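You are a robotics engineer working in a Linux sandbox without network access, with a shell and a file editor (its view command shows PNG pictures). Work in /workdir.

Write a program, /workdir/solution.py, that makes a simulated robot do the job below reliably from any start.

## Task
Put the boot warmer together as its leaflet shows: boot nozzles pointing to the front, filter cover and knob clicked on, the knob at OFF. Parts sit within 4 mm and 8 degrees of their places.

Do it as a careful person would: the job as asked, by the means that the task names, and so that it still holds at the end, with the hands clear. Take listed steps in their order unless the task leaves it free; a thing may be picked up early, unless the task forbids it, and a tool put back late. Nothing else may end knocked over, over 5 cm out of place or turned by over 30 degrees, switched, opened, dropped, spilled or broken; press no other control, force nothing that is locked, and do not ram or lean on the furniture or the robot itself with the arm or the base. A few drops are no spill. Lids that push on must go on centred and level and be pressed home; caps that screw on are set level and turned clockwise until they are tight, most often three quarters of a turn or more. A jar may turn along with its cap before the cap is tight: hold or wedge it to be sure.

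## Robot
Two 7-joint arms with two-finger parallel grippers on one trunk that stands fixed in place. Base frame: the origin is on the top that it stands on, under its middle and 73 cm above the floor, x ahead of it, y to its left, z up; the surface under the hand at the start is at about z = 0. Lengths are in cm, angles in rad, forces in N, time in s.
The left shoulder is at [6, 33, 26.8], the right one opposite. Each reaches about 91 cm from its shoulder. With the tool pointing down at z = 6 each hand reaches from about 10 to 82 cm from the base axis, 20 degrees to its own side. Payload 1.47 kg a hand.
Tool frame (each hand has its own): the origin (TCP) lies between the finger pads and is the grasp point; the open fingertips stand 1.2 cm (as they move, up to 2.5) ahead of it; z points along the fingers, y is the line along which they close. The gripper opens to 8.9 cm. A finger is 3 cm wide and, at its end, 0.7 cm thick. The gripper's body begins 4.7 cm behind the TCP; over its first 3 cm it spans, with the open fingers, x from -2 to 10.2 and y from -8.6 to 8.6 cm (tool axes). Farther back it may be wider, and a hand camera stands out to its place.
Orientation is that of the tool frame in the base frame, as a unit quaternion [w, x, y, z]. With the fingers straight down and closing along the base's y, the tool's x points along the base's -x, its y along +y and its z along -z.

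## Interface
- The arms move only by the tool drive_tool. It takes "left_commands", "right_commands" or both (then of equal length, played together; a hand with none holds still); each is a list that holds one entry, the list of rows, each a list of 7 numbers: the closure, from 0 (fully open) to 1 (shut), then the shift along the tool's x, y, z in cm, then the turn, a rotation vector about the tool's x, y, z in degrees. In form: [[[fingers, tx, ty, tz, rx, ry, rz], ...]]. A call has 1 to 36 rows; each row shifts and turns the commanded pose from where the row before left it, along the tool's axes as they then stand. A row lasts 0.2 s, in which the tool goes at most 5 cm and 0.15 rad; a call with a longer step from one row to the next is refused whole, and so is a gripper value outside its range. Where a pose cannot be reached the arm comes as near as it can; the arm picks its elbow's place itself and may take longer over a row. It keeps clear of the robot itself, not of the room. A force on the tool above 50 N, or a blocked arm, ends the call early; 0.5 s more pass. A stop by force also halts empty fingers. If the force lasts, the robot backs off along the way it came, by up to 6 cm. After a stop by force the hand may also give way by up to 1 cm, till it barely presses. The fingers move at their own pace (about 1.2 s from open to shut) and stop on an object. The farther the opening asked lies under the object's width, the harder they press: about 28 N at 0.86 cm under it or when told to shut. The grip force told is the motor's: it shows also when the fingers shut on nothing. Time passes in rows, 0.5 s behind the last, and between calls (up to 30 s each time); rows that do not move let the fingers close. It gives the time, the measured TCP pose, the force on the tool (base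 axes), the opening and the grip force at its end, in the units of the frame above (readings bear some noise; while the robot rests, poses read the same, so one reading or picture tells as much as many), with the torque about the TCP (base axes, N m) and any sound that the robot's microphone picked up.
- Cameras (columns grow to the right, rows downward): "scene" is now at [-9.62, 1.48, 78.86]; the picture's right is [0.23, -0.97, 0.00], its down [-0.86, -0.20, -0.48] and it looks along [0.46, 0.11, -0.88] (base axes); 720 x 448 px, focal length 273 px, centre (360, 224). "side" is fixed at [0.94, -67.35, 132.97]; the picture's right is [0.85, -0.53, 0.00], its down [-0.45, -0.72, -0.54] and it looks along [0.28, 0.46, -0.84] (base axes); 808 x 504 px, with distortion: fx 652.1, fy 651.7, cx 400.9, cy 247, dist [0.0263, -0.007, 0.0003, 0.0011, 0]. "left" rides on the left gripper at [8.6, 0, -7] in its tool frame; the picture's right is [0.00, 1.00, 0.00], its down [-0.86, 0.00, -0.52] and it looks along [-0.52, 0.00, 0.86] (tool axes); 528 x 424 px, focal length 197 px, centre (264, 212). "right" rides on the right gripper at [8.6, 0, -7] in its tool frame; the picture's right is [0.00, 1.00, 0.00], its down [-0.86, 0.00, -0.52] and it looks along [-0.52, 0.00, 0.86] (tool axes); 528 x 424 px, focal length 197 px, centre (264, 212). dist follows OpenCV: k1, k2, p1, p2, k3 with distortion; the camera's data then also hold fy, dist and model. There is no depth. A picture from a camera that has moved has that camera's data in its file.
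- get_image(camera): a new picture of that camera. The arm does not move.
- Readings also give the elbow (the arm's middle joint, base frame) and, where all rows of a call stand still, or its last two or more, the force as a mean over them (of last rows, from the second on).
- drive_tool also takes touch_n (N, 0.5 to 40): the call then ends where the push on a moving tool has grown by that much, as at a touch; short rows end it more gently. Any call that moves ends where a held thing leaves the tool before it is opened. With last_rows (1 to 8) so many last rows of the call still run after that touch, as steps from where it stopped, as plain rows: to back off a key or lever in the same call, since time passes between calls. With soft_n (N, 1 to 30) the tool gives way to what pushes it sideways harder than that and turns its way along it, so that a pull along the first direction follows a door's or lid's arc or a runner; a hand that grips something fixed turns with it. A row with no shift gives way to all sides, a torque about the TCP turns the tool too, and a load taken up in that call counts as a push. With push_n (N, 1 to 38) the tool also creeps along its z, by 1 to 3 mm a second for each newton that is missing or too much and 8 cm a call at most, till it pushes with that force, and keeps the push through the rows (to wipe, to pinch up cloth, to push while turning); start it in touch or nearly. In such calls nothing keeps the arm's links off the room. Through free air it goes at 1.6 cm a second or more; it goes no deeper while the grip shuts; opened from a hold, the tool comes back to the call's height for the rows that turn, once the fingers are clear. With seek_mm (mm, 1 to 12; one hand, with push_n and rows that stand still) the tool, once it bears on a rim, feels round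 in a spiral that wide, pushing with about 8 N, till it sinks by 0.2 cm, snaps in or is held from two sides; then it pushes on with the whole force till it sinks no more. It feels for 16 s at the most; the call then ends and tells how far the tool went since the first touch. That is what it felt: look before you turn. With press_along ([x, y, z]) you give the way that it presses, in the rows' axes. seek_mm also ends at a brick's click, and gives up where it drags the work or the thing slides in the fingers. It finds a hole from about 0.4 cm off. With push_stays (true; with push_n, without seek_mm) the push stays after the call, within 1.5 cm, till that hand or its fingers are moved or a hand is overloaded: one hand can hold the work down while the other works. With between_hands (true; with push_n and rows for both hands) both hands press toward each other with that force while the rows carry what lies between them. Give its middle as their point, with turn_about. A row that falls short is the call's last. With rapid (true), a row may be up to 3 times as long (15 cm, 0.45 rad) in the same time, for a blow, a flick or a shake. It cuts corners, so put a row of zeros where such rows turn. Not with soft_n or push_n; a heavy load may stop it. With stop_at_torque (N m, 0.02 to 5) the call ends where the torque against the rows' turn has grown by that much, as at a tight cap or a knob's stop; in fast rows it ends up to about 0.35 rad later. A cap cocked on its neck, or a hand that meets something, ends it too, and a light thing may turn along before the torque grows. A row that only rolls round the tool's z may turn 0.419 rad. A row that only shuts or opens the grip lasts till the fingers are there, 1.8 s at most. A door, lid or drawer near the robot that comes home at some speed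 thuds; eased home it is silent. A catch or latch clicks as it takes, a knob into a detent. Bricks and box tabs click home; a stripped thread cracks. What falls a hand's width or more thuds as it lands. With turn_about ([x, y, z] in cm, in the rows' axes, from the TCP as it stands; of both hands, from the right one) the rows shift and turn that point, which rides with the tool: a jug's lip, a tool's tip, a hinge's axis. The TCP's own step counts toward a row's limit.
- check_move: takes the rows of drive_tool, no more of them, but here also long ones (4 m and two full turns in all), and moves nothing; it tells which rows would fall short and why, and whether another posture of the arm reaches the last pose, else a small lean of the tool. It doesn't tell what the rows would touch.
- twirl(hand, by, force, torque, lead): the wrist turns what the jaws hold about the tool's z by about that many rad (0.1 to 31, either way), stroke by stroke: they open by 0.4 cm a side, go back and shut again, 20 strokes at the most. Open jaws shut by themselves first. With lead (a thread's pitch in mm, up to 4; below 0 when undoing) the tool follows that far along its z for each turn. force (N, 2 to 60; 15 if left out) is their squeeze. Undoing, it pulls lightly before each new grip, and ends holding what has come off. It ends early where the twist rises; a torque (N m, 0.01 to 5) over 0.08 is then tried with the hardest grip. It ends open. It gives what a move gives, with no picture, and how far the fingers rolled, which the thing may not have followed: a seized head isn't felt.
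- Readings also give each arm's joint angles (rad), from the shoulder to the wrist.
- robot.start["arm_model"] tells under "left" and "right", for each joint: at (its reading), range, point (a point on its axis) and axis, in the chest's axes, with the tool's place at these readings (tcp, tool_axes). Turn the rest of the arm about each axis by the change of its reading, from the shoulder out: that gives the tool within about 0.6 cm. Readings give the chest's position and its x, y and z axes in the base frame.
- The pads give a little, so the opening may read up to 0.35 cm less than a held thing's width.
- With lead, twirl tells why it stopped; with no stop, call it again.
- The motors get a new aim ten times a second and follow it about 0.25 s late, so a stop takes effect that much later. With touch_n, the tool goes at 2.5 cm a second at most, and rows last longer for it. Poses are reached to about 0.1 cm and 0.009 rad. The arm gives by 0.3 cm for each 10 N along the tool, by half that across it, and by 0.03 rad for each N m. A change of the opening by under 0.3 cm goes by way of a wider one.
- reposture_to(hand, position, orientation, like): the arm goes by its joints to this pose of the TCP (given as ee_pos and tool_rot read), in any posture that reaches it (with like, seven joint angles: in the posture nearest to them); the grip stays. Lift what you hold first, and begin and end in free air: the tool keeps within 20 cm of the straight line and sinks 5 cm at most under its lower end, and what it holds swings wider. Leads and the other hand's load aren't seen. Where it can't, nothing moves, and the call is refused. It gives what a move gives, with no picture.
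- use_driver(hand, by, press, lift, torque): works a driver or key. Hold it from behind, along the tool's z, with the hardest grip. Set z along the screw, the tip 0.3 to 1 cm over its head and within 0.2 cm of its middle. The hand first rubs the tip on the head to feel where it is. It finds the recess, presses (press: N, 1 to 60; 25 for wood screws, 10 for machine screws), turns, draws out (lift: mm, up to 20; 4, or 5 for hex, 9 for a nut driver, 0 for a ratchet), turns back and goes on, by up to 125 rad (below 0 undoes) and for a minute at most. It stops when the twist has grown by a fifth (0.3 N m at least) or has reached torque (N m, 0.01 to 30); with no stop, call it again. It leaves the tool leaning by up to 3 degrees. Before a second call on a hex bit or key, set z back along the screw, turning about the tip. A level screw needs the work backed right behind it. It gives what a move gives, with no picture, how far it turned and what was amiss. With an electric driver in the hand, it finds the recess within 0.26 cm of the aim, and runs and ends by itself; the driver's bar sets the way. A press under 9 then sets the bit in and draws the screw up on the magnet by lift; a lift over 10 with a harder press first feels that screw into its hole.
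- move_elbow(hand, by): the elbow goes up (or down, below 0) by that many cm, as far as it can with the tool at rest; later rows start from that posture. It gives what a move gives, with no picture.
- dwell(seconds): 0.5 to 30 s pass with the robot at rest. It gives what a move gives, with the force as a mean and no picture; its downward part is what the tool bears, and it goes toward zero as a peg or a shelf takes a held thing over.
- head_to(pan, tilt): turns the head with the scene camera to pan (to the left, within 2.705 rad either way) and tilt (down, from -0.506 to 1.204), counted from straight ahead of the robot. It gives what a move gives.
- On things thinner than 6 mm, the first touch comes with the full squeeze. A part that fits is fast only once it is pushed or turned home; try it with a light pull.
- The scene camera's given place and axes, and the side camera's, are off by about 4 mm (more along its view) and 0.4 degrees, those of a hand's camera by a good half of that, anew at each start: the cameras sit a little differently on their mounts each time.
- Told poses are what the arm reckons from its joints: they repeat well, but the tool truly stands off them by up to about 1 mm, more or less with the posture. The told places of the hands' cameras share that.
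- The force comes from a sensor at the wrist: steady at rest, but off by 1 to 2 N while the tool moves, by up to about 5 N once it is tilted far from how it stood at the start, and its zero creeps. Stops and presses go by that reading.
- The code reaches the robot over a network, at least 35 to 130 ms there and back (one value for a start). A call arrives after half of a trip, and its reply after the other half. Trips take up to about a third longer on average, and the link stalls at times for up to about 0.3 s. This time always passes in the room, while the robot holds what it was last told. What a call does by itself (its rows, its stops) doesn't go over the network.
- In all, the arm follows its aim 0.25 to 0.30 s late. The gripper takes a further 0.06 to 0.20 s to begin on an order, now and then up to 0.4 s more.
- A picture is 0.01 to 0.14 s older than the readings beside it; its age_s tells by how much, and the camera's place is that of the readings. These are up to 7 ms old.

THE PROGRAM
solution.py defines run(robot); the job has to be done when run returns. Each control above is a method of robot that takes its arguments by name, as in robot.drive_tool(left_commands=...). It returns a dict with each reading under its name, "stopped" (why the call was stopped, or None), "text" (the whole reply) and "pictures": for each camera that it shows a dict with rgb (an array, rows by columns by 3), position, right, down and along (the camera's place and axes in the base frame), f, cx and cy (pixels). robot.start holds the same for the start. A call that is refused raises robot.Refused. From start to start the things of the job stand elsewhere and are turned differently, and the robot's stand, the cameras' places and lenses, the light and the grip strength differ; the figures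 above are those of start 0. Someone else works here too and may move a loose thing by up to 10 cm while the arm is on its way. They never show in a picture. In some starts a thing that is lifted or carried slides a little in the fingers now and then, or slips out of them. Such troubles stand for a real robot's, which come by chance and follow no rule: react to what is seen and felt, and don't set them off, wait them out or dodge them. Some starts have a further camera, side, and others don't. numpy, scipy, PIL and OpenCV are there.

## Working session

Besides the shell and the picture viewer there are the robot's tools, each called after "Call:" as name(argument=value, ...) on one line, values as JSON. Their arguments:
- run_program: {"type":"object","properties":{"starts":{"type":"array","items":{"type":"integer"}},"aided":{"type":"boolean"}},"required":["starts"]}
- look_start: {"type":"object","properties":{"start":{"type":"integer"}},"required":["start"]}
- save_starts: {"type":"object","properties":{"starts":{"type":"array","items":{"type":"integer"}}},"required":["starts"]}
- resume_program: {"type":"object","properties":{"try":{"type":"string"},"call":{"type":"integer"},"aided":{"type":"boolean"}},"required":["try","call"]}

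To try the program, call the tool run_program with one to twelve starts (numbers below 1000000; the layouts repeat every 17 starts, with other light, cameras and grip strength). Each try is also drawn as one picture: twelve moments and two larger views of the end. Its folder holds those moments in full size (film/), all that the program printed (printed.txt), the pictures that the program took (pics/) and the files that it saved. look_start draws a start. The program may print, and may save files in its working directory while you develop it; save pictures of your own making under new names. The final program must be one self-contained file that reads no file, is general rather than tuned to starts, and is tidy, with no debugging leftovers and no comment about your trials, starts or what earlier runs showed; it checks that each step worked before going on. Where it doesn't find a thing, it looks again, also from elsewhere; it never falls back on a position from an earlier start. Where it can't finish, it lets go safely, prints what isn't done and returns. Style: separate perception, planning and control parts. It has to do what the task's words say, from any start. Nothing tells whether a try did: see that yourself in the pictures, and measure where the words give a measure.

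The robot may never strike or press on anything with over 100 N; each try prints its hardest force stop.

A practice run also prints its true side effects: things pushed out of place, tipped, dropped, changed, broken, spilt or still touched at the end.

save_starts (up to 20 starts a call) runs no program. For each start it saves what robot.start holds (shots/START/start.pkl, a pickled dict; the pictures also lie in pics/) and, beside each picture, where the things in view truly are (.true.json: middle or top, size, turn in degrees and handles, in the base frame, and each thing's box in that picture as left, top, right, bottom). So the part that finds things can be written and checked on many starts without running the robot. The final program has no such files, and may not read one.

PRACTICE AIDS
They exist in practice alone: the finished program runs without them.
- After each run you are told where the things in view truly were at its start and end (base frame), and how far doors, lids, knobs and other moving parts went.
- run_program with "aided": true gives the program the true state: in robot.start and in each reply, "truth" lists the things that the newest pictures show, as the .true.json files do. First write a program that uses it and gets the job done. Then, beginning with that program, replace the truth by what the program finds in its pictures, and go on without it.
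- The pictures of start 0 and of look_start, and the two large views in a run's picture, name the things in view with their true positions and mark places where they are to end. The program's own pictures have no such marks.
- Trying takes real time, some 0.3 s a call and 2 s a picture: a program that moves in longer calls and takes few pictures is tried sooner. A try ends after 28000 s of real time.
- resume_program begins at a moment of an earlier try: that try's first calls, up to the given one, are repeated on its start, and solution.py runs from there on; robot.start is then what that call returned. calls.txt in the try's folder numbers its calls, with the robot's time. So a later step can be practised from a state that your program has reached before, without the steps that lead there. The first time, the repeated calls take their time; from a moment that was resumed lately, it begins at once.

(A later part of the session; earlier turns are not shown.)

```bash
cd /workdir; cat runs/010_start13/log.txt | cut -c1-230 | head -190
```

```text
    #2 t9 repos r {'hand': 'right', 'position': [14.0, -60.0, 40.0], 'orientation': [-3.512142734218271e-17, 0.8191520442889917, -0.5735764363510462, -5.015859645267623e-17], 'like': [-1.282488100760958, -0.6218756227577777, 0.0, 
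    #4 t16 repos l {'hand': 'left', 'position': [27.55380789035977, 54.0, 35.110157930125595], 'orientation': [6.119503887030807e-17, 0.9993908270190957, -2.136977846428572e-18, 0.03489949670250098], 'like': [-0.8130181372389759, 
    #7 t20 repos l {'hand': 'left', 'position': [27.55380789035977, 32.0, 35.110157930125595], 'orientation': [6.119503887030807e-17, 0.9993908270190957, -2.136977846428572e-18, 0.03489949670250098], 'like': [0.050019673255647296,
    #10 t24 repos l {'hand': 'left', 'position': [27.55380789035977, 10.0, 35.110157930125595], 'orientation': [6.119503887030807e-17, 0.9993908270190957, -2.136977846428572e-18, 0.03489949670250098], 'like': [0.8577265868546002, 
    #13 t30 repos l {'hand': 'left', 'position': [14.0, 60.0, 40.0], 'orientation': [3.512142734218272e-17, 0.8191520442889918, 0.5735764363510462, -5.015859645267624e-17], 'like': [-1.2828126732598755, -0.6212288573146123, 0.0, 2
    #17 t37 repos r {'hand': 'right', 'position': [27.55380789035977, -32.0, 35.110157930125595], 'orientation': [6.119503887030807e-17, 0.9993908270190957, -2.136977846428572e-18, 0.03489949670250098], 'like': [0.0511503122828575
    #20 t41 repos r {'hand': 'right', 'position': [27.55380789035977, -10.0, 35.110157930125595], 'orientation': [6.119503887030807e-17, 0.9993908270190957, -2.136977846428572e-18, 0.03489949670250098], 'like': [0.858194075497681,
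    #37 t71 repos r {'hand': 'right', 'position': [14.0, -60.0, 40.0], 'orientation': [-3.512142734218271e-17, 0.8191520442889917, -0.5735764363510462, -5.015859645267623e-17], 'like': [-1.282488100760958, -0.6218756227577777, 0.0
    #39 t79 repos l {'hand': 'left', 'position': [34.34460257390185, 12.221801770541582, 27.835808487561543], 'orientation': [0.06322083535051833, -0.4215887848958186, 0.9041000668182987, 0.029480359678903032], 'like': [0.72045400
    #46 t89 repos l {'hand': 'left', 'position': [34.18006615446455, 11.769741673459682, 27.835808487561543], 'orientation': [0.049325275616132376, 0.7053843046066398, 0.7053843046066396, -0.04932527561613231], 'like': [0.57429545
  polish filter cover v0,1,2,3 at [27.4 35.1  2.3] q 0.74 n 484 moved [0.07 1.2 ] 
  polish boot nozzle v0,1,2,3 at [37.9 51.1  4.7] q 0.69 n 463 moved [0.04 0.25] 
  polish glove paddle v0,1,2,3 at [16.9 -1.6  4.8] q 0.65 n 406 moved [0.11 0.54] 
  polish boot tube v0,1,2,3 at [49.7 49.7  6.6] q 0.59 n 482 moved [0.06 1.26] 
  polish glove tube v0,1,2,3 at [18.7 11.5  4.8] q 0.56 n 558 moved [0.05 2.17] 
  polish boot nozzle v0,1,2,3 at [ 37.9 -27.    4.7] q 0.67 n 474 moved [0.18 3.84] 
  polish boot tube v0,1,2,3 at [ 49.2 -14.5   6.6] q 0.59 n 567 moved [0.07 2.92] 
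  polish drip trough v0,1,2,3 at [ 18.5 -18.9   1.9] q 0.51 n 1086 moved [0.67 3.04] 
  polish glove paddle v0,1,2,3 at [42.7 43.8  6. ] q 0.59 n 309 moved [0.04 0.64] 
  polish air filter v0,1,2,3 at [27.4 46.5  3.7] q 0.56 n 359 moved [0.04 1.1 ] 
  polish timer knob v0,1,2,3 at [ 28.8 -31.1   2.2] q 0.61 n 161 moved [  0.06 131.36] 
  polish glove tube v0,1,2,3 at [18.3 32.4  4.8] q 0.55 n 442 moved [0.1  2.16] 
  polish boot tube v0,1,2,3 at [49.2  0.4  6.6] q 0.62 n 750 moved [0.1  8.12] 
  polish boot tube v0,1,2,3 at [48.4 26.4  6.6] q 0.56 n 705 moved [0.15 6.93] 
  find_parts v0,1,2,3 29s thorough False wanted 14 left []
PLAN air filter #53 1s: left air filter [27.4 46.5  3.7] cost 2.4 w 1.4 slant 0/0 pt [0.  0.  4.6] goal [33.9 16.2  4.7] back False
    #56 t133 repos l {'hand': 'left', 'position': [27.38812896911864, 46.5285253629026, 18.749771452998623], 'orientation': [-0.0002931861193629675, 0.705966922578981, 0.7082447045404282, -0.0002382366551317421], 'like': [-0.56360
  polish air filter v20 at [27.4 46.5  3.7] q 0.71 n 52 moved [0.01 0.35] err [-0.03  0.02  0.  ] yaw -0/0 tilt 0.0/0
  polish air filter v20,21 at [27.4 46.5  3.7] q 0.73 n 131 moved [0.04 0.12] err [ 0.    0.05 -0.  ] yaw -0/0 tilt 0.0/0
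    #60 t138 drive l {'touch_n': 8} pos [27.43 46.54  7.72] F [ 0.2 -0.1 -0.3] gap 2.75  
  grip gap 1.39 F [0.3 0.1 0.1]
    #65 t147 repos l {'hand': 'left', 'position': [33.897117143393935, 16.206765137248045, 18.1665124077515], 'orientation': [-5.0935055447731665e-05, 0.7071465728573485, 0.7070669647639978, -0.00017100045198624713], 'like': [0.54
  held air filter v22 q 0.74 n 55 in tool [-0.13 -0.01 -0.02] [0.3 0.3 0.1] err [ 0.04 -0.06  0.01] yaw -0/0 tilt 0.5/1
  base v22 q 0.83 n 444 at [34.4  12.04  1.24] -0.03 [[34.4, 12.0, 5.3]]
  insert: home [33.89 16.39 11.27]
    #67 t152 drive l {'touch_n': 6} pos [33.95 16.32 11.38] F [ 0.  -0.9  0.8] gap 1.39  stopped in row 18 (left hand): the force on the tool changed by as much as was asked; the commanded pose now lies on the row's line, as far a
    #68 t154 drive l {'push_n': 15} pos [33.97 16.27 11.35] F [-6.  -0.8 13.9] gap 1.39  
  pull 6.9
    #72 t159 drive l {'push_n': 15} pos [33.98 16.28 11.34] F [-6.4  0.  14.2] gap 1.39  
  inserted True
  base v23 q 0.83 n 409 at [34.42 12.01  1.23] -0.05 [[34.4, 12.0, 5.3]]
  standing air filter v23 q 0.73 n 49 moved [0.05 0.17 0.44] [-0.3  0.   0.2] err [-0.02  0.18  0.36] yaw 0/0 tilt 0.4/0
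  misfit air filter 1.19
  base v24,25,26 q 0.84 n 1427 at [34.4  12.01  1.21] -0.04 [[34.4, 12.0, 5.3]]
  standing air filter v24,25,26 q 0.61 n 165 moved [-0.01 -0.1  -0.33] [-0.1  0.6 -0.1] err [-0.06  0.08  0.02] yaw 0/0 tilt 0.8/0
  misfit air filter 0.33
PLAN filter cover #81 1s: right filter cover [27.4 35.1  2.3] cost 1.2 w 3.0 slant 15/15 pt [0.  0.  1.2] goal [33.9 16.2  8.2] back False
    #83 t183 repos l {'hand': 'left', 'position': [14.0, 60.0, 40.0], 'orientation': [3.512142734218272e-17, 0.8191520442889918, 0.5735764363510462, -5.015859645267624e-17], 'like': [-1.2828126732598755, -0.6212288573146123, 0.0, 
    #86 t194 repos r {'hand': 'right', 'position': [27.394007761434544, 31.738209170918566, 14.844267222841548], 'orientation': [-0.09262945057856711, 0.6989659851373442, 0.7031029376670291, 0.09226372824945134], 'like': [1.229440
  polish filter cover v27 at [27.4 35.   2.3] q 0.77 n 152 moved [0.12 0.4 ] err [ 0.   -0.04  0.  ] yaw -0/0 tilt 0.0/0
  polish filter cover v27,28 at [27.4 34.9  2.3] q 0.81 n 356 moved [0.03 0.1 ] err [ 0.02 -0.06  0.01] yaw 0/0 tilt 0.1/0
    #90 t199 drive r {'touch_n': 8} pos [27.36 34.44  4.11] F [-0.6  0.1  0.3] gap 4.44  
  grip gap 2.99 F [-0.6  0.3  0.2]
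  held filter cover v29 q 0.90 n 226 in tool [ 0.07  0.02 -0.09] [-0.1  0.5 -0. ] err [ 0.04 -0.03  0.09] yaw -0/0 tilt 0.7/0
  base v29 q 0.87 n 376 at [34.41 11.94  1.22] 0.02 [[34.4, 12.0, 5.3]]
  insert: home [33.9  15.63 11.12]
    #96 t210 drive r {'touch_n': 6} pos [33.88 15.65 11.17] F [-1.1 -0.9 -0.1] gap 2.99 {'heard': 'snap'} stopped in row 13 (right hand): the force on the tool changed by as much as was asked; the commanded pose now lies on the ro
      text: ['heard: snap']
    #97 t212 drive r {'push_n': 25} pos [33.89 15.65 11.16] F [ -9.6 -14.4  25.2] gap 2.99  
  pull 20.3
    #101 t217 drive r {'push_n': 25} pos [33.91 15.66 11.15] F [ -9.  -13.7  23.9] gap 2.99  
  inserted True
  base v30 q 0.84 n 408 at [34.4  11.99  1.23] 0.02 [[34.4, 12.0, 5.3]]
  standing filter cover v30 q 0.88 n 160 moved [-0.    0.01  0.16] [ 0.1 -0.  -0. ] err [0.01 0.   0.19] yaw -0/0 tilt 0.1/0
  misfit filter cover 0.40
PLAN knob #104 1s: left timer knob [ 28.8 -31.1   2.2] cost 1.3 w 3.1 slant 0/0 pt [0.  0.  1.1] goal [33.9  6.8  8.2] back False
    #106 t230 repos r {'hand': 'right', 'position': [14.0, -60.0, 40.0], 'orientation': [-3.512142734218271e-17, 0.8191520442889917, -0.5735764363510462, -5.015859645267623e-17], 'like': [-1.282488100760958, -0.6218756227577777, 0
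    #109 t241 repos l {'hand': 'left', 'position': [28.807236332954332, -31.05399859618871, 15.112621571831475], 'orientation': [8.927886314928357e-05, 0.9986154140395759, 0.05260462426092861, 1.9447818135920195e-05], 'like': [1.2
  polish timer knob v31 at [ 28.9 -31.1   2.2] q 0.52 n 28 moved [0.09 1.87] err [-0.01  0.02 -0.05] yaw 143/140 tilt 0.0/0
  polish timer knob v31,32 at [ 28.9 -31.1   2.2] q 0.55 n 88 moved [0.02 0.36] err [-0.02  0.01 -0.05] yaw 143/140 tilt 0.0/0
    #113 t245 drive l {'touch_n': 8} pos [ 28.97 -31.13   4.22] F [ 0.4  0.2 -0.2] gap 4.49  
  grip gap 3.04 F [ 0.1 -0.2 -0.3]
  held timer knob v33 q 0.69 n 56 in tool [ 0.2   0.09 -0.05] [ 0.3 -0.6 -4.3] err [-0.17 -0.15  0.16] yaw 5/-2 tilt 0.6/1
  base v33 q 0.90 n 474 at [34.39 12.01  1.21] -0.05 [[34.4, 12.0, 5.3]]
  held timer knob v34 q 0.63 n 57 in tool [ 0.01 -0.03 -0.05] [ 0.4 -0.1  0.2] err [-0.16 -0.16  0.22] yaw -0/-7 tilt 0.4/1
  base v34 q 0.91 n 475 at [34.4  12.01  1.24] -0.07 [[34.4, 12.0, 5.3]]
  insert: home [34.12  6.89 11.05]
    #121 t259 drive l {'touch_n': 6} pos [34.17  6.81 12.28] F [0.6 0.  0.3] gap 3.04  stopped in row 10 (left hand): the force on the tool changed by as much as was asked; the commanded pose now lies on the row's line, as far alo
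    #122 t263 drive l {'push_n': 10, 'seek_mm': 4} pos [33.97  6.82 11.15] F [ 0.3 -1.4  0.5] gap 2.96 {'the left tool went since the first touch': [-0.24, 0.01, -1.11], 'heard': 'snap'} stopped in row 6 (left hand): it sank and b
      text: ['the left tool went since the first touch: [-0.24, 0.01, -1.11]', 'heard: snap']
    #123 t265 drive l {'push_n': 25} pos [33.99  6.8  11.14] F [-9.   7.4 23.8] gap 2.96  
  pull 17.1
    #127 t270 drive l {'push_n': 25} pos [34.    6.81 11.13] F [-9.1  7.1 24. ] gap 2.96  
  inserted True
  base v35 q 0.89 n 450 at [34.41 12.04  1.23] -0.05 [[34.4, 12.0, 5.3]]
  standing timer knob v35 q 0.58 n 35 moved [-0.28 -0.24  0.83] [  0.1   0.1 -11. ] err [-0.27 -0.21  0.8 ] yaw -11/-12 tilt 0.1/0
  misfit knob 2.26
  base v36,37,38 q 0.84 n 1335 at [34.42 12.06  1.22] -0.07 [[34.4, 12.0, 5.3]]
  standing timer knob v36,37,38 q 0.34 n 90 moved [ 0.02 -0.14 -0.11] [0.2 0.1 6. ] err [-0.25 -0.33  0.68] yaw -5/-12 tilt 0.4/0
  misfit knob 2.13
RECOVER #136 the knob isn't in its place [33.91  6.83  9.17]
INSPECT [33.91  6.83  9.17]
  base v39,40,41 q 0.82 n 1332 at [34.41 12.05  1.2 ] -0.08 [[34.4, 12.0, 5.3]]
  polish glove tube v39,40,41 at [18.8 11.6  4.8] q 0.62 n 216 moved [0.07 2.03] err [-0.04  0.08  0.01] yaw 47/-42 tilt 0.1/0
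  polish timer knob v39,40,41 at [33.9  6.8  9.1] q 0.60 n 90 moved [0.85 5.67] err [-0.01  0.04 -0.05] yaw -11/-12 tilt 0.0/0
PLAN knob #144 1s: left timer knob [33.9  6.8  9.1] cost 0.7 w 3.1 slant 0/0 pt [0.  0.  1.1] goal [33.9  6.8  8.2] back False
  polish timer knob v42 at [33.9  6.8  9.2] q 0.49 n 28 moved [0.06 4.12] err [ 0.   -0.02 -0.05] yaw -7/-12 tilt 0.0/0
  polish timer knob v42,43 at [33.9  6.8  9.2] q 0.53 n 87 moved [0.03 0.1 ] err [ 0.    0.01 -0.05] yaw -7/-12 tilt 0.0/0
    #150 t310 drive l {'touch_n': 8} pos [33.87  6.89 11.04] F [0.5 0.  0.3] gap 4.49  
  grip gap 3.08 F [-1.9  0.9  1.4]
    #153 t314 drive l {} pos [33.96  6.81 15.65] F [ 0.3  0.1 -0.1] gap 3.08 {'heard': 'pop'} 
      text: ['heard: pop']
  held timer knob v44 q 0.50 n 62 in tool [ 0.26 -0.01 -0.29] [0.7 1.7 1.1] err [ 0.16 -0.2   0.24] yaw -1/-5 tilt 1.9/0
  base v44 q 0.87 n 456 at [34.43 12.01  1.26] -0.03 [[34.4, 12.0, 5.3]]
  insert: home [33.78  6.96 10.88]
    #156 t318 drive l {'touch_n': 6} pos [33.9   6.99 12.12] F [ 0.2 -0.5  1.1] gap 3.08  stopped in row 10 (left hand): the force on the tool changed by as much as was asked; the commanded pose now lies on the row's line, as far 
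    #157 t320 drive l {'push_n': 10, 'seek_mm': 4} pos [33.91  6.85 11.03] F [ 1.4 -1.1  0.6] gap 3.08 {'the left tool went since the first touch': [-0.03, -0.16, -1.06], 'heard': 'snap'} stopped in row 6 (left hand): it sank and 
      text: ['the left tool went since the first touch: [-0.03, -0.16, -1.06]', 'heard: snap']
    #158 t322 drive l {'push_n': 25} pos [33.98  6.74 10.72] F [-7.5  7.1 24.9] gap 3.08  
  pull 18.2
    #162 t327 drive l {'push_n': 25} pos [33.99  6.73 10.71] F [-8.1  7.2 25.1] gap 3.08  
  inserted True
  base v45 q 0.83 n 460 at [34.43 12.01  1.24] -0.08 [[34.4, 12.0, 5.3]]
  standing timer knob v45 q 0.58 n 33 moved [ 0.11 -0.13  0.38] [ 0.1  0.3 -1. ] err [ 0.14 -0.12  0.37] yaw -1/-3 tilt 0.4/0
  misfit knob 1.04
  base v46,47,48 q 0.82 n 1334 at [34.4  12.05  1.22] -0.15 [[34.4, 12.0, 5.3]]
  standing timer knob v46,47,48 q 0.57 n 90 moved [-0.11  0.11 -0.33] [0.1 0.  0. ] err [-0.01  0.03  0.01] yaw -1/-3 tilt 0.4/0
  misfit knob 0.13
PLAN drip trough #171 1s: left drip trough [ 18.5 -18.9   1.9] cost 2.0 w 4.4 slant 11/15 pt [ 0.  -0.1  2.3] goal [27.6 12.1  7.2] back False
INSPECT [ 18.52 -18.88   1.94]
    #173 t349 repos l {'hand': 'left', 'position': [14.0, 60.0, 40.0], 'orientation': [3.512142734218272e-17, 0.8191520442889918, 0.5735764363510462, -5.015859645267624e-17], 'like': [-1.2828126732598755, -0.6212288573146123, 0.0,
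    #175 t358 repos r {'hand': 'right', 'position': [19.466116156910527, -18.88169819126534, 21.553988689485863], 'orientation': [0.05233595624294384, 5.79437700988981e-17, 0.9986295347545739, 5.79437700988981e-17], 'like': [0.906
    #178 t364 repos r {'hand': 'right', 'position': [20.441148758122402, -15.562809470872844, 21.198994716315703], 'orientation': [0.0868240888334652, 0.8528685319524433, 0.49240387650610395, -0.15038373318043521], 'like': [0.9239
  base v49,50,51 q 0.64 n 559 at [34.42 12.15  1.21] -0.10 [[34.4, 12.0, 5.3]]
  polish drip trough v49,50,51 at [ 18.9 -18.6   2.1] q 0.61 n 1006 moved [0.53 1.11] err [0.21 0.04 0.01] yaw 108/-72 tilt 4.4/6
PLAN drip trough #181 1s: left drip trough [ 18.9 -18.6   2.1] cost 2.0 w 4.4 slant 11/15 pt [ 0.  -0.1  2.3] goal [27.6 12.2  7.2] back False
    #183 t376 repos r {'hand': 'right', 'position': [14.0, -60.0, 40.0], 'orientation': [-3.512142734218271e-17, 0.8191520442889917, -0.5735764363510462, -5.015859645267623e-17], 'like': [-1.282488100760958, -0.6218756227577777, 0
    #186 t385 repos l {'hand': 'left', 'position': [21.132887243190005, -17.504991709842102, 15.712832078831601], 'orientation': [0.026578125598509857, 0.9838062266641472, 0.15163321353365977, -0.09179477201877158], 'like': [1.210
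  polish drip trough v52 at [ 18.6 -18.6   2.2] q 0.65 n 340 moved [0.29 1.28] err [-0.07 -0.02  0.06] yaw 108/-72 tilt 5.5/6
  polish drip trough v52,53 at [ 18.6 -18.6   2.2] q 0.65 n 826 moved [0.04 0.3 ] err [-0.05  0.01  0.07] yaw 108/-72 tilt 5.6/6
    #190 t390 drive l {'touch_n': 8} pos [ 18.9  -18.43   4.99] F [0.5 0.1 0. ] gap 5.8  
  grip gap 4.4 F [0.6 0.2 0.2]
  held drip trough v54 q 0.70 n 549 in tool [-0.03  0.03  0.03] [-1.1  0.   0.3] err [-0.03 -0.04  0.01] yaw 0/180 tilt 1.4/1
  base v54 q 0.84 n 210 at [34.42 11.99  1.25] -0.04 [[34.4, 12.0, 5.3]]
  held drip trough v55 q 0.67 n 549 in tool [0.02 0.02 0.01] [-0.2  0.   0.1] err [-0.05  0.03  0.04] yaw -0/180 tilt 0.1/1
  base v55 q 0.85 n 218 at [34.39 11.99  1.24] 0.00 [[34.4, 12.0, 5.3]]
  insert: home [27.57 11.39 11.25]
    #198 t406 drive l {'touch_n': 6} pos [27.49 11.36 11.27] F [0.5 0.1 0.7] gap 4.4  stopped in row 12 (left hand): the force on the tool changed by as much as was asked; the commanded pose now lies on the row's line, as far alon
    #199 t408 drive l {'push_n': 15} pos [27.58 11.32 11.25] F [-0.1  3.8 13.2] gap 4.4  
  pull 5.4
    #203 t413 drive l {'push_n': 15} pos [27.6  11.32 11.24] F [-1.4  5.  16.1] gap 4.4  
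  inserted True
  base v56 q 0.87 n 321 at [34.43 12.04  1.22] -0.14 [[34.4, 12.0, 5.3]]
  standing drip trough v56 q 0.82 n 243 moved [-0.05 -0.04 -0.03] [ 0.2 -0.1 -0.1] err [-0.02  0.01 -0.  ] yaw -0/180 tilt 0.3/0
  misfit drip trough 0.18
PLAN left lower boot tube #206 6s: left boot tube [48.4 26.4  6.6] cost 0.4 w 4.2 slant 0/0 pt [0.  0.  8.4] goal [41.  17.2  6. ] back False
  polish boot tube v57 at [48.4 26.4  6.6] q 0.66 n 129 moved [0.04 0.48] err [-0.01  0.02  0.  ] yaw -10/260 tilt 0.1/0
  polish boot tube v57,58 at [48.4 26.4  6.6] q 0.64 n 302 moved [0.04 0.09] err [-0.01 -0.02 -0.  ] yaw -10/260 tilt 0.1/0
    #212 t432 drive l {'touch_n': 8} pos [48.35 26.42 11.39] F [0.3 0.  0.1] gap 5.56  
  grip gap 4.17 F [0.3 0.  0.1]
  held boot tube v59 q 0.53 n 210 in tool [ 0.05 -0.03 -0.02] [ 0.   0.3 -0.8] err [-0.04  0.05  0.04] yaw 1/-90 tilt 0.2/1
  base v59 q 0.77 n 353 at [34.38 12.02  1.23] -0.08 [[34.4, 12.0, 5.3]]
  insert: home [40.97 17.18 16.17]
    #218 t443 drive l {'touch_n': 6} pos [41.01 17.2  16.21] F [-0.1  0.2  0.5] gap 4.17  stopped in row 14 (left hand): the force on the tool changed by as much as was asked; the commanded pose now lies on the row's line, as far 
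    #219 t445 drive l {'push_n': 15} pos [41.04 17.17 16.2 ] F [-4.2  1.5 11.8] gap 4.17  
  pull 6.1
    #223 t450 drive l {'push_n': 15} pos [41.05 17.17 16.21] F [-4.2  1.6 12.4] gap 4.17  
  inserted True
  base v60 q 0.83 n 319 at [34.39 12.01  1.24] -0.07 [[34.4, 12.0, 5.3]]
  standing boot tube v60 q 0.65 n 125 moved [-0.01 -0.   -0.05] [-0.1 -0.5 -0.3] err [-0.1  -0.01 -0.01] yaw -0/269 tilt 0.4/0
  misfit left lower boot tube 0.12
PLAN right lower boot tube #226 4s: left boot tube [49.2  0.4  6.6] cost 0.4 w 4.2 slant 0/0 pt [0.  0.  8.4] goal [41.   6.8  6. ] back False
  polish boot tube v61 at [49.2  0.4  6.6] q 0.70 n 129 moved [0.04 0.66] err [-0.02  0.02 -0.  ] yaw 46/-45 tilt 0.0/0
  polish boot tube v61,62 at [49.2  0.4  6.6] q 0.65 n 304 moved [0.01 0.12] err [-0.02  0.02 -0.  ] yaw 46/-45 tilt 0.1/0
    #232 t466 drive l {'touch_n': 8} pos [49.08  0.35 11.34] F [0.4 0.  0.1] gap 5.56  
  grip gap 4.17 F [0.4 0.1 0.4]
  held boot tube v63 q 0.57 n 215 in tool [ 0.05 -0.06 -0.07] [ 0.3 -0.7 -0.7] err [-0.06  0.02  0.12] yaw 91/0 tilt 0.7/0
  base v63 q 0.70 n 273 at [34.37 12.04  1.26] -0.21 [[34.4, 12.0, 5.3]]
  insert: home [40.87  6.77 16.14]
    #238 t477 drive l {'touch_n': 6} pos [40.84  6.78 16.19] F [0.6 0.1 0.9] gap 4.17  stopped in row 14 (left hand): the force on the tool changed by as much as was asked; the commanded pose now lies on the row's line, as far alo
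    #239 t479 drive l {'push_n': 15} pos [40.94  6.76 16.17] F [-2.8  3.1 14.5] gap 4.17  
  pull 9.3
    #243 t484 drive l {'push_n': 15} pos [40.95  6.76 16.16] F [-3.1  2.6 13.6] gap 4.17  
  inserted True
  base v64 q 0.73 n 274 at [34.39 12.04  1.25] -0.12 [[34.4, 12.0, 5.3]]
  standing boot tube v64 q 0.62 n 115 moved [ 0.01 -0.01 -0.07] [ 0.  -0.5 -0.2] err [-0.    0.01 -0.03] yaw 90/-1 tilt 0.4/0
  misfit right lower boot tube 0.17
PLAN left upper boot tube #246 3s: left boot tube [49.7 49.7  6.6] cost 0.4 w 4.2 slant 0/0 pt [0.  0.  8.4] goal [41.  17.2 14.6] back False
  polish boot tube v65 at [49.7 49.6  6.6] q 0.65 n 129 moved [0.12 1.82] err [ 0.01 -0.06 -0.  ] yaw 69/250 tilt 0.0/0
  polish boot tube v65,66 at [49.7 49.6  6.6] q 0.60 n 303 moved [0.02 0.29] err [ 0.02 -0.07 -0.  ] yaw 69/250 tilt 0.1/0
    #252 t501 drive l {'touch_n': 8} pos [49.72 49.54 11.32] F [0.2 0.  0.4] gap 5.56  
  grip gap 4.17 F [ 0.4 -0.3  0.3]
  held boot tube v67 q 0.56 n 206 in tool [ 0.06 -0.04 -0.01] [ 0.5  1.3 -0. ] err [-0.03 -0.01  0.05] yaw -0/180 tilt 1.7/0
  base v67 q 0.85 n 248 at [34.39 12.03  1.24] -0.05 [[34.4, 12.0, 5.3]]
  standing boot tube v67 q 0.47 n 51 moved [-0.   -0.01 -0.02] [ 0.2  0.  -0. ] err [-0.11  0.01 -0.03] yaw -0/269 tilt 0.4/0
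  insert: home [41.  17.2 24.8]
    #258 t513 drive l {'touch_n': 6} pos [41.06 17.2  26.92] F [ 0.3 -0.1  0.8] gap 4.17  stopped in row 11 (left hand): the force on the tool changed by as much as was asked; the commanded pose now lies on the row's line, as far 
    #259 t517 drive l {'push_n': 10, 'seek_mm': 4} pos [41.29 17.11 24.78] F [ 0.  -0.5  0.6] gap 4.17 {'the left tool went since the first touch': [0.19, -0.05, -2.1]} stopped in row 6 (left hand): it sank and bears again, or is 
      text: ['the left tool went since the first touch: [0.19, -0.05, -2.1]']
    #260 t519 drive l {'push_n': 15} pos [41.35 17.11 24.81] F [-3.2  1.3 14.6] gap 4.17  
```

View /workdir/runs/010_start13/film.png

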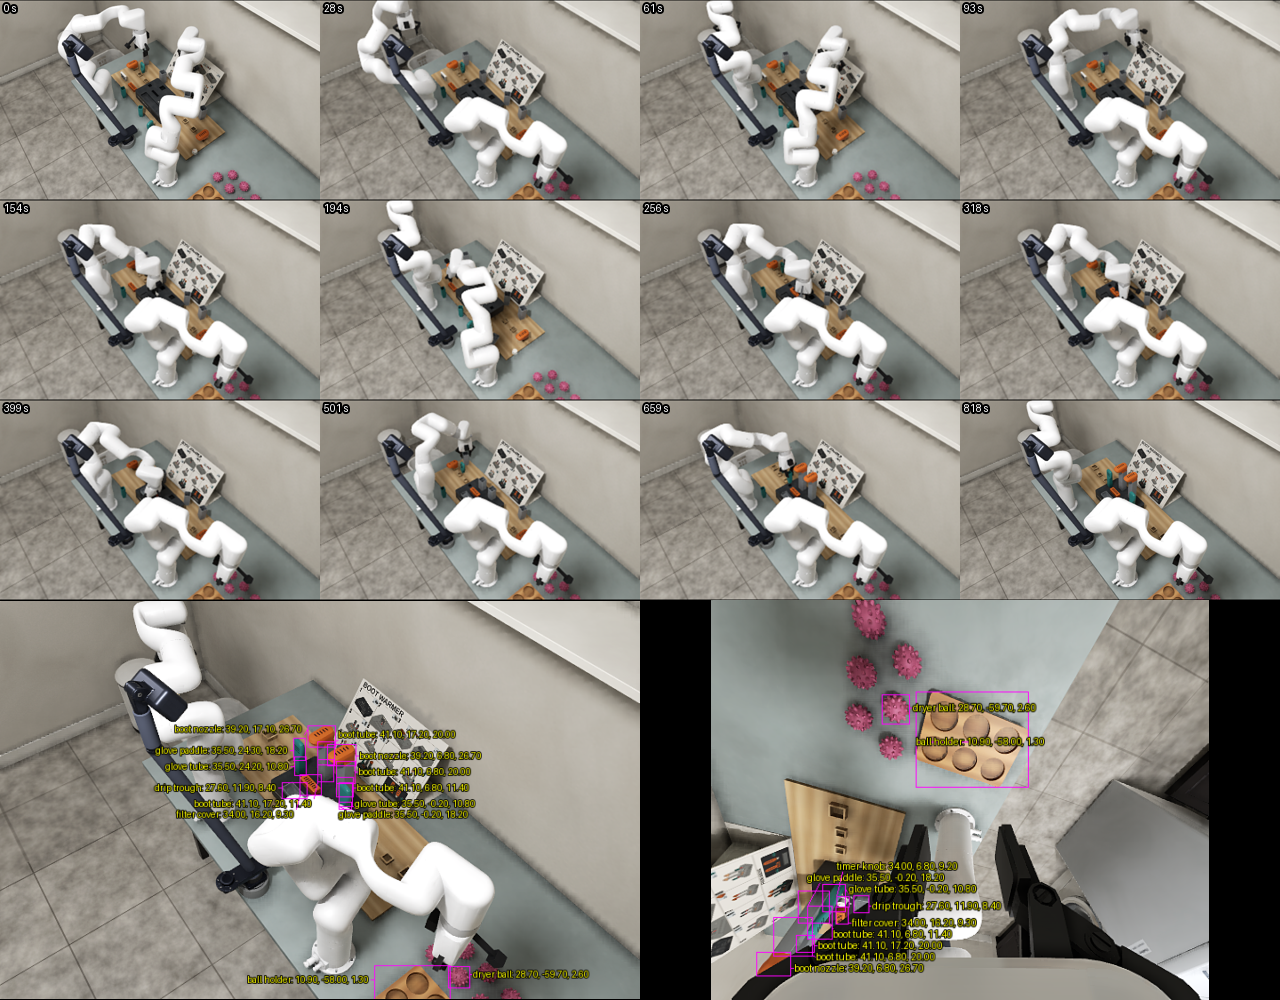

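```bash
cd /workdir; cat runs/010_start13/log.txt | sed -n '191,$p' | grep -v repos | grep -v "text:" | sed 's/stopped in row \([0-9]*\) ([a-z]* hand): the force on the tool changed.*/TOUCH/; s/the left tool went since the first touch/went/; s/the right tool went since the first touch/went/' | cut -c1-190; tail -5 runs/010_start13/calls.txt | cut -c1-250; ls runs/010_start13 | grep -v '^v'
```

```text
  pull 9.3
    #264 t524 drive l {'push_n': 15} pos [41.38 17.11 24.81] F [-3.4  1.  15. ] gap 4.17  
  inserted True
  base v68 q 0.77 n 225 at [34.35 12.04  1.24] -0.12 [[34.4, 12.0, 5.3]]
  standing boot tube v68 q 0.65 n 124 moved [ 0.05 -0.02 -0.16] [ 0.1 -0.7  0.4] err [-0.13 -0.02 -0.13] yaw -0/180 tilt 0.7/0
  misfit left upper boot tube 0.41
PLAN right upper boot tube #267 1s: left boot tube [ 49.2 -14.5   6.6] cost 0.4 w 4.2 slant 0/0 pt [0.  0.  8.4] goal [41.   6.8 14.6] back False
  polish boot tube v69 at [ 49.3 -14.5   6.6] q 0.62 n 129 moved [0.03 0.13] err [-0.05  0.04 -0.  ] yaw -13/257 tilt 0.0/0
  polish boot tube v69,70 at [ 49.2 -14.5   6.6] q 0.61 n 305 moved [0.02 0.43] err [-0.06  0.05 -0.  ] yaw -14/257 tilt 0.2/0
    #273 t538 drive l {'touch_n': 8} pos [ 49.26 -14.44  11.38] F [ 0.6 -0.2  0.3] gap 5.56  
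  grip gap 4.17 F [0.5 0.  0.4]
  held boot tube v71 q 0.62 n 213 in tool [ 0.07 -0.02 -0.07] [ 0.3 -0.8 -0.7] err [0.   0.07 0.07] yaw 1/-90 tilt 1.3/1
  base v71 q 0.74 n 212 at [34.38 12.03  1.24] -0.12 [[34.4, 12.0, 5.3]]
  standing boot tube v71 q 0.54 n 66 moved [0.04 0.   0.49] [-0.3 -1.1  0. ] err [0.03 0.   0.46] yaw 90/-1 tilt 1.5/0
  insert: home [40.76  6.84 24.73]
    #279 t550 drive l {'touch_n': 6} pos [40.87  6.75 24.8 ] F [0.3 0.2 1.5] gap 4.17  TOUCH
    #280 t552 drive l {'push_n': 15} pos [40.95  6.73 24.75] F [-1.9  1.9 13.8] gap 4.17  
  pull 8.6
    #284 t557 drive l {'push_n': 15} pos [40.97  6.72 24.75] F [-1.9  1.9 13.8] gap 4.17  
  inserted True
  base v72 q 0.75 n 193 at [34.37 11.99  1.24] -0.10 [[34.4, 12.0, 5.3]]
  standing boot tube v72 q 0.62 n 123 moved [ 0.1  -0.05 -0.19] [ 0.  -0.6  0. ] err [-0.12  0.04 -0.16] yaw -0/269 tilt 0.6/0
  misfit right upper boot tube 0.47
PLAN left boot nozzle #287 1s: left boot nozzle [ 37.9 -27.    4.7] cost 0.8 w 4.6 slant 0/0 pt [0.1 0.  4.7] goal [41.  17.2 23.2] back False
  polish boot nozzle v73 at [ 37.9 -27.    4.7] q 0.69 n 119 moved [0.05 0.31] err [-0.08  0.01  0.  ] yaw -0/0 tilt 0.0/0
  polish boot nozzle v73,74 at [ 37.9 -27.    4.7] q 0.69 n 282 moved [0.02 0.56] err [-0.08 -0.    0.02] yaw 0/0 tilt 0.0/0
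    #293 t571 drive l {'touch_n': 8} pos [ 39.89 -27.07   7.67] F [ 0.4 -0.3  0.2] gap 5.97  
  grip gap 4.61 F [ 0.  -0.3  0.3]
  held boot nozzle v75 q 0.70 n 238 in tool [ 0.17  0.01 -0.1 ] [0.  0.  0.3] err [0.04 0.03 0.17] yaw -0/0 tilt 0.4/1
  base v75 q 0.77 n 185 at [34.37 12.04  1.24] -0.15 [[34.4, 12.0, 5.3]]
  standing boot tube v75 q 0.44 n 78 moved [ 0.11 -0.01  0.96] [-0.5 -0.8 -0.1] err [ 0.01 -0.04  0.83] yaw -0/180 tilt 1.6/0
  insert: home [40.89 17.22 29.55]
    #299 t584 drive l {'touch_n': 6} pos [40.99 17.19 29.71] F [ 0.6 -0.1  0.8] gap 4.61  TOUCH
    #300 t586 drive l {'push_n': 15} pos [41.02 17.17 29.7 ] F [-1.4  0.7 13.7] gap 4.61  
  pull 8.8
    #304 t591 drive l {'push_n': 15} pos [41.05 17.14 29.68] F [-1.6  0.9 14. ] gap 4.61  
  inserted True
  base v76 q 0.81 n 188 at [34.4  12.03  1.24] -0.07 [[34.4, 12.0, 5.3]]
  standing boot nozzle v76 q 0.71 n 129 moved [ 0.19 -0.09  0.19] [-0.2 -0.8  0.4] err [0.08 0.03 0.23] yaw 0/0 tilt 0.8/0
  misfit left boot nozzle 0.62
PLAN right boot nozzle #307 1s: left boot nozzle [37.9 51.1  4.7] cost 1.0 w 4.6 slant 0/0 pt [-0.5  0.   5.2] goal [41.   6.8 23.2] back False
  polish boot nozzle v77 at [38.  51.   4.7] q 0.71 n 121 moved [0.08 0.33] err [-0.02  0.    0.  ] yaw -0/0 tilt 0.0/0
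  polish boot nozzle v77,78 at [38.  51.   4.7] q 0.75 n 286 moved [0.02 0.15] err [-0.01  0.    0.01] yaw -0/0 tilt 0.1/0
    #314 t607 drive l {'touch_n': 8} pos [39.33 51.01  8.1 ] F [ 0.8 -0.4  0.4] gap 5.97  
  grip gap 4.61 F [ 0.7 -0.3  0.6]
  held boot nozzle v79 q 0.67 n 216 in tool [ 0.12 -0.04 -0.07] [ 0.1  0.  -0.1] err [-0.02 -0.02  0.17] yaw 0/0 tilt 0.1/0
  base v79 q 0.78 n 174 at [34.39 12.03  1.25] -0.13 [[34.4, 12.0, 5.3]]
  standing boot tube v79 q 0.48 n 70 moved [-0.01  0.02 -0.02] [-0.1  0.2 -0.5] err [-0.11  0.09 -0.18] yaw -1/269 tilt 0.4/0
  insert: home [40.34  6.78 30.03]
    #320 t621 drive l {'touch_n': 6} pos [40.41  6.73 30.14] F [ 0.2 -0.1  1.1] gap 4.61  TOUCH
    #321 t623 drive l {'push_n': 15} pos [40.46  6.68 30.13] F [-1.8  0.9 14.2] gap 4.61  
  pull 9.1
    #325 t628 drive l {'push_n': 15} pos [40.46  6.71 30.13] F [-1.3  0.7 14.2] gap 4.61  
  inserted True
  base v80 q 0.75 n 160 at [34.37 12.03  1.25] -0.20 [[34.4, 12.0, 5.3]]
  standing boot nozzle v80 q 0.68 n 125 moved [ 0.19 -0.03  0.23] [ 0.5 -0.3 -0.3] err [0.02 0.09 0.27] yaw -1/-1 tilt 0.6/0
  misfit right boot nozzle 0.66
PLAN left glove tube #328 3s: left glove tube [18.8 11.6  4.8] cost 0.9 w 3.0 slant 15/15 pt [0.  0.  7.2] goal [35.4 24.2  6.1] back False
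  polish glove tube v81 at [18.7 11.6  4.8] q 0.55 n 100 moved [0.03 2.82] err [-0.06  0.07 -0.  ] yaw 50/-42 tilt 0.0/0
  polish glove tube v81,82 at [18.7 11.6  4.8] q 0.57 n 227 moved [0.05 1.22] err [-0.1   0.09 -0.  ] yaw 48/-42 tilt 0.1/0
    #335 t647 drive l {'touch_n': 8} pos [19.03 11.29  8.93] F [ 0.6 -0.3  0.4] gap 4.4  
  grip gap 2.96 F [ 0.5 -0.2  0.5]
  held glove tube v83 q 0.61 n 130 in tool [ 0.07  0.01 -0.06] [-0.   1.   1.2] err [ 0.   -0.04 -0.09] yaw 179/90 tilt 1.3/0
  base v83 q 0.62 n 209 at [34.41 12.04  1.23] -0.20 [[34.4, 12.0, 5.3]]
  insert: home [35.48 24.71 14.99]
    #341 t663 drive l {'touch_n': 6} pos [35.56 24.62 14.92] F [ 0.2 -0.1  1. ] gap 2.96  TOUCH
    #342 t664 drive l {'push_n': 15} pos [35.59 24.63 14.91] F [-5.2 -1.3 14.1] gap 2.96  
  pull 7.4
    #346 t670 drive l {'push_n': 15} pos [35.61 24.63 14.91] F [-5.8 -0.4 15.1] gap 2.96  
  inserted True
  base v84 q 0.66 n 181 at [34.4  12.    1.23] -0.34 [[34.5, 12.0, 5.3]]
  standing glove tube v84 q 0.67 n 93 moved [-0.   -0.   -0.05] [ 0.3 -0.3  0.2] err [-0.02 -0.01 -0.02] yaw 180/91 tilt 0.4/0
  misfit left glove tube 0.13
PLAN right glove tube #349 1s: left glove tube [18.3 32.4  4.8] cost 2.0 w 3.0 slant 30/30 pt [0.  0.  7.2] goal [35.3 -0.2  6. ] back False
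  polish glove tube v85 at [18.  32.5  4.8] q 0.46 n 98 moved [0.28 4.42] err [-0.38  0.09 -0.  ] yaw -8/79 tilt 0.0/0
  polish glove tube v85,86 at [18.2 32.5  4.8] q 0.59 n 232 moved [0.17 1.46] err [-0.21  0.05 -0.01] yaw -10/79 tilt 0.0/0
    #355 t685 drive l {'touch_n': 8} pos [19.12 32.33  8.87] F [ 0.6 -0.3  0.5] gap 4.35  
  grip gap 2.96 F [0.5 0.1 0.5]
  held glove tube v87 q 0.77 n 136 in tool [ 0.12  0.01 -0.08] [-0.2  0.  -0.2] err [ 0.03 -0.    0.03] yaw -90/0 tilt 0.1/0
  base v87 q 0.58 n 261 at [34.41 12.03  1.22] -0.02 [[34.5, 12.0, 5.3]]
  insert: home [35.42 -0.97 14.82]
    #361 t699 drive l {'touch_n': 6} pos [35.48 -0.94 14.88] F [ 0.5 -0.2  1. ] gap 2.96  TOUCH
    #362 t701 drive l {'push_n': 15} pos [35.46 -0.96 14.87] F [-1.4  2.6 15.2] gap 2.96  
  pull 6.9
    #366 t706 drive l {'push_n': 15} pos [35.47 -0.97 14.87] F [-1.8  3.3 15.6] gap 2.96  
  inserted True
  base v88 q 0.57 n 187 at [34.43 12.07  1.21] -0.11 [[34.5, 12.0, 5.3]]
  standing glove tube v88 q 0.69 n 95 moved [ 0.02 -0.05  0.  ] [-0.1  0.   0.2] err [-0.07  0.02  0.01] yaw -90/0 tilt 0.1/0
  misfit right glove tube 0.13
PLAN left glove paddle #369 2s: left glove paddle [42.7 43.8  6. ] cost 0.5 w 1.8 slant 0/0 pt [0.  0.  6.6] goal [35.5 24.3 13.4] back False
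  polish glove paddle v89 at [42.7 43.7  6. ] q 0.65 n 58 moved [0.07 0.34] err [ 0.04  0.   -0.05] yaw -5/-4 tilt 0.0/0
  polish glove paddle v89,90 at [42.7 43.7  6. ] q 0.73 n 140 moved [0.04 0.08] err [ 0.04 -0.03 -0.05] yaw -4/-4 tilt 0.1/0
    #375 t727 drive l {'touch_n': 8} pos [42.76 43.68  9.65] F [ 0.2 -0.3  0.5] gap 3.2  
  grip gap 1.8 F [ 0.3 -0.2  0.5]
  held glove paddle v91 q 0.63 n 97 in tool [ 0.18 -0.01 -0.19] [-0.2 -1.2  0.5] err [-0.05  0.2   0.14] yaw -1/-1 tilt 1.4/1
  base v91 q 0.78 n 153 at [34.42 11.99  1.22] -0.16 [[34.5, 12.0, 5.3]]
  standing glove tube v91 q 0.60 n 50 moved [ 0.01  0.03 -0.02] [-0.1  0.3  0.1] err [-0.02  0.01 -0.05] yaw -180/91 tilt 0.2/0
  held glove paddle v92 q 0.61 n 107 in tool [-0.05  0.03 -0.01] [-0.2 -0.1 -0.1] err [0.01 0.15 0.15] yaw 0/1 tilt 0.3/1
  base v92 q 0.80 n 166 at [34.45 11.98  1.22] -0.24 [[34.5, 12.0, 5.3]]
  standing glove tube v92 q 0.59 n 51 moved [ 0.01  0.02 -0.02] [ 0.   0.  -0.1] err [ 0.02 -0.02 -0.05] yaw 180/91 tilt 0.4/0
  insert: home [35.5  23.94 21.71]
    #383 t740 drive l {'touch_n': 6} pos [35.6  23.89 22.14] F [0.1 0.  1.9] gap 1.8  TOUCH
    #384 t758 drive l {'push_n': 10, 'seek_mm': 4} pos [35.39 24.31 21.88] F [-0.6 -2.2  7.6] gap 1.8 {'went': [-0.17, 0.39, -0.21]} 
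    #385 t759 drive l {'push_n': 15} pos [35.48 24.29 21.85] F [-2.2 -1.1 15.3] gap 1.8  
  pull 7.9
    #389 t764 drive l {'push_n': 15} pos [35.52 24.27 21.85] F [-2.7 -1.  15.3] gap 1.8  
  inserted True
  base v93 q 0.81 n 134 at [34.44 12.01  1.22] -0.05 [[34.5, 12.0, 5.3]]
  standing glove paddle v93 q 0.59 n 58 moved [-0.04  0.06 -0.04] [-0.  -0.3 -0.1] err [-0.03 -0.09 -0.06] yaw -0/0 tilt 0.3/0
  misfit left glove paddle 0.21
PLAN right glove paddle #392 1s: left glove paddle [16.9 -1.6  4.8] cost 0.5 w 1.8 slant 0/0 pt [0.  0.  6.6] goal [35.4 -0.2 13.4] back False
  polish glove paddle v94 at [17.  -1.5  4.8] q 0.65 n 58 moved [0.1  0.66] err [ 0.    0.01 -0.05] yaw 101/101 tilt 0.0/0
  polish glove paddle v94,95 at [17.  -1.5  4.8] q 0.68 n 139 moved [0.02 0.24] err [ 0.02  0.03 -0.05] yaw 101/101 tilt 0.0/0
    #399 t786 drive l {'touch_n': 8} pos [17.04 -1.45  8.5 ] F [0.3 0.  0.5] gap 3.2  
  grip gap 1.8 F [ 0.2 -0.3  0.5]
  held glove paddle v96 q 0.62 n 107 in tool [ 0.15 -0.01 -0.15] [ 0.4 -1.2 -0.3] err [-0.01 -0.12  0.12] yaw -180/180 tilt 1.3/1
  base v96 q 0.79 n 162 at [34.44 12.02  1.22] -0.11 [[34.5, 12.0, 5.3]]
  standing glove tube v96 q 0.70 n 52 moved [-0.01 -0.01 -0.04] [ 0.1 -0.1 -0.1] err [-0.06 -0.04 -0.02] yaw -90/0 tilt 0.0/0
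  insert: home [35.45 -0.02 21.76]
    #405 t799 drive l {'touch_n': 6} pos [35.42 -0.12 22.11] F [-0.1 -0.2  1. ] gap 1.8  TOUCH
    #406 t801 drive l {'push_n': 15} pos [35.52 -0.26 21.95] F [-2.7  0.7 15. ] gap 1.8  
  pull 9.4
    #410 t806 drive l {'push_n': 15} pos [35.5  -0.24 21.89] F [-3.8  0.3 14.3] gap 1.8  
  inserted True
  base v97 q 0.75 n 147 at [34.5  12.03  1.22] -0.27 [[34.5, 12.0, 5.3]]
  standing glove paddle v97 q 0.63 n 56 moved [0.09 0.05 0.07] [-0.2 -0.1 -0.4] err [0.03 0.   0.03] yaw 180/180 tilt 0.3/0
  misfit right glove paddle 0.28
411 807.7 s drive_tool
412 809.7 s drive_tool
413 809.8 s get_image
414 816.0 s drive_tool
415 818.0 s reposture_to
calls.txt
film
film.png
log.txt
pics
printed.txt
solution.py
```

```bash
cd /workdir; cat runs/010_start5/log.txt | grep -v repos | grep -v "text:" | sed 's/stopped in row \([0-9]*\) ([a-z]* hand): the force on the tool changed.*/TOUCH/; s/the left tool went since the first touch/went/; s/the right tool went since the first touch/went/' | cut -c1-190 > /tmp/l5.txt; grep -n "PLAN\|RECOVER" /tmp/l5.txt
```

```text
16:PLAN air filter #52 1s: right air filter [29.  24.8  3.7] cost 1.5 w 1.4 slant 0/0 pt [0.  0.  4.6] goal [33.9 -3.7  4.8] back False
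35:PLAN filter cover #81 1s: right filter cover [28.6 12.8  2.3] cost 0.7 w 3.0 slant 0/0 pt [0.  0.  1.2] goal [34.  -3.7  8.3] back False
51:PLAN knob #101 1s: right timer knob [ 26.7 -49.2   2.1] cost 1.6 w 3.1 slant 15/15 pt [-0.4  0.4  1.2] goal [ 34.  -13.1   8.3] back False
71:PLAN drip trough #124 1s: left drip trough [ 25.3 -34.1   2.4] cost 2.4 w 4.4 slant 1/0 pt [ 0.  -1.4  1.8] goal [27.7 -7.8  7.3] back False
90:PLAN left lower boot tube #151 4s: left boot tube [49.5  3.   6.6] cost 0.4 w 4.2 slant 0/0 pt [0.  0.  8.4] goal [41.  -2.8  6.1] back False
106:PLAN right lower boot tube #171 5s: left boot tube [50.  32.1  6.6] cost 0.4 w 4.2 slant 0/0 pt [0.  0.  8.4] goal [ 41.  -13.2   6. ] back False
122:PLAN left upper boot tube #191 3s: left boot tube [ 48.7 -20.4   6.6] cost 0.6 w 4.2 slant 0/0 pt [0.  0.  8.4] goal [41.  -2.8 14.6] back False
139:PLAN right upper boot tube #211 2s: right boot tube [ 57.  -34.1   5.4] cost 0.5 w 4.2 slant 0/0 pt [0.  0.  8.4] goal [ 41.1 -13.2  14.6] back False
141:RECOVER #216 the boot tube isn't as it was [ 57.01 -34.07   5.39]
145:PLAN right upper boot tube #224 1s: right boot tube [ 57.1 -34.    5.4] cost 0.5 w 4.2 slant 0/0 pt [0.  0.  8.4] goal [ 41.1 -13.1  14.6] back False
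162:PLAN left boot nozzle #245 1s: right boot nozzle [ 38.  -47.    4.7] cost 0.7 w 4.6 slant 0/0 pt [0.1 0.  4.7] goal [41.1 -2.7 23.2] back False
179:PLAN right boot nozzle #265 1s: left boot nozzle [37.9 31.1  4.7] cost 0.7 w 4.6 slant 0/0 pt [0.1 0.  4.7] goal [ 41.  -13.1  23.2] back False
196:PLAN left glove tube #288 3s: right glove tube [17.4  9.9  4.8] cost 0.6 w 3.0 slant 15/15 pt [0.  0.  7.2] goal [35.4  4.3  6. ] back False
221:RECOVER #317 the left glove tube doesn't go in [35.45  4.24  6.04]
228:PLAN left glove tube #331 3s: right glove tube [ 13.9 -12.    4.8] cost 0.9 w 3.0 slant 15/15 pt [0.  0.  7.2] goal [35.5  4.3  6. ] back False
253:RECOVER #357 the left glove tube doesn't go in [35.38  4.23  6.02]
260:PLAN left glove tube #375 3s: right glove tube [ 13.9 -57.9   4.8] cost 0.9 w 3.0 slant 15/15 pt [0.  0.  7.2] goal [35.3  4.3  6. ] back False
276:PLAN right glove tube #398 2s: right glove tube [ 16.7 -24.9   4.8] cost 2.4 w 3.0 slant 30/30 pt [0.  0.  8.1] goal [ 35.4 -20.2   6. ] back False
277:RECOVER #399 the right hand finds no way None
280:PLAN right glove tube #410 2s: right glove tube [ 16.7 -24.9   4.8] cost 2.5 w 3.0 slant 30/30 pt [0.  0.  8.1] goal [ 35.4 -20.2   6. ] back False
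306:PLAN left glove paddle #443 2s: right glove paddle [19.2  2.7  4.8] cost 0.4 w 1.8 slant 0/0 pt [0.  0.  6.6] goal [35.4  4.3 13.5] back False
323:PLAN right glove paddle #464 1s: right glove paddle [ 18.2 -44.7   4.8] cost 1.8 w 1.8 slant 30/30 pt [0.  0.  6.6] goal [ 35.5 -20.2  13.5] back False
```

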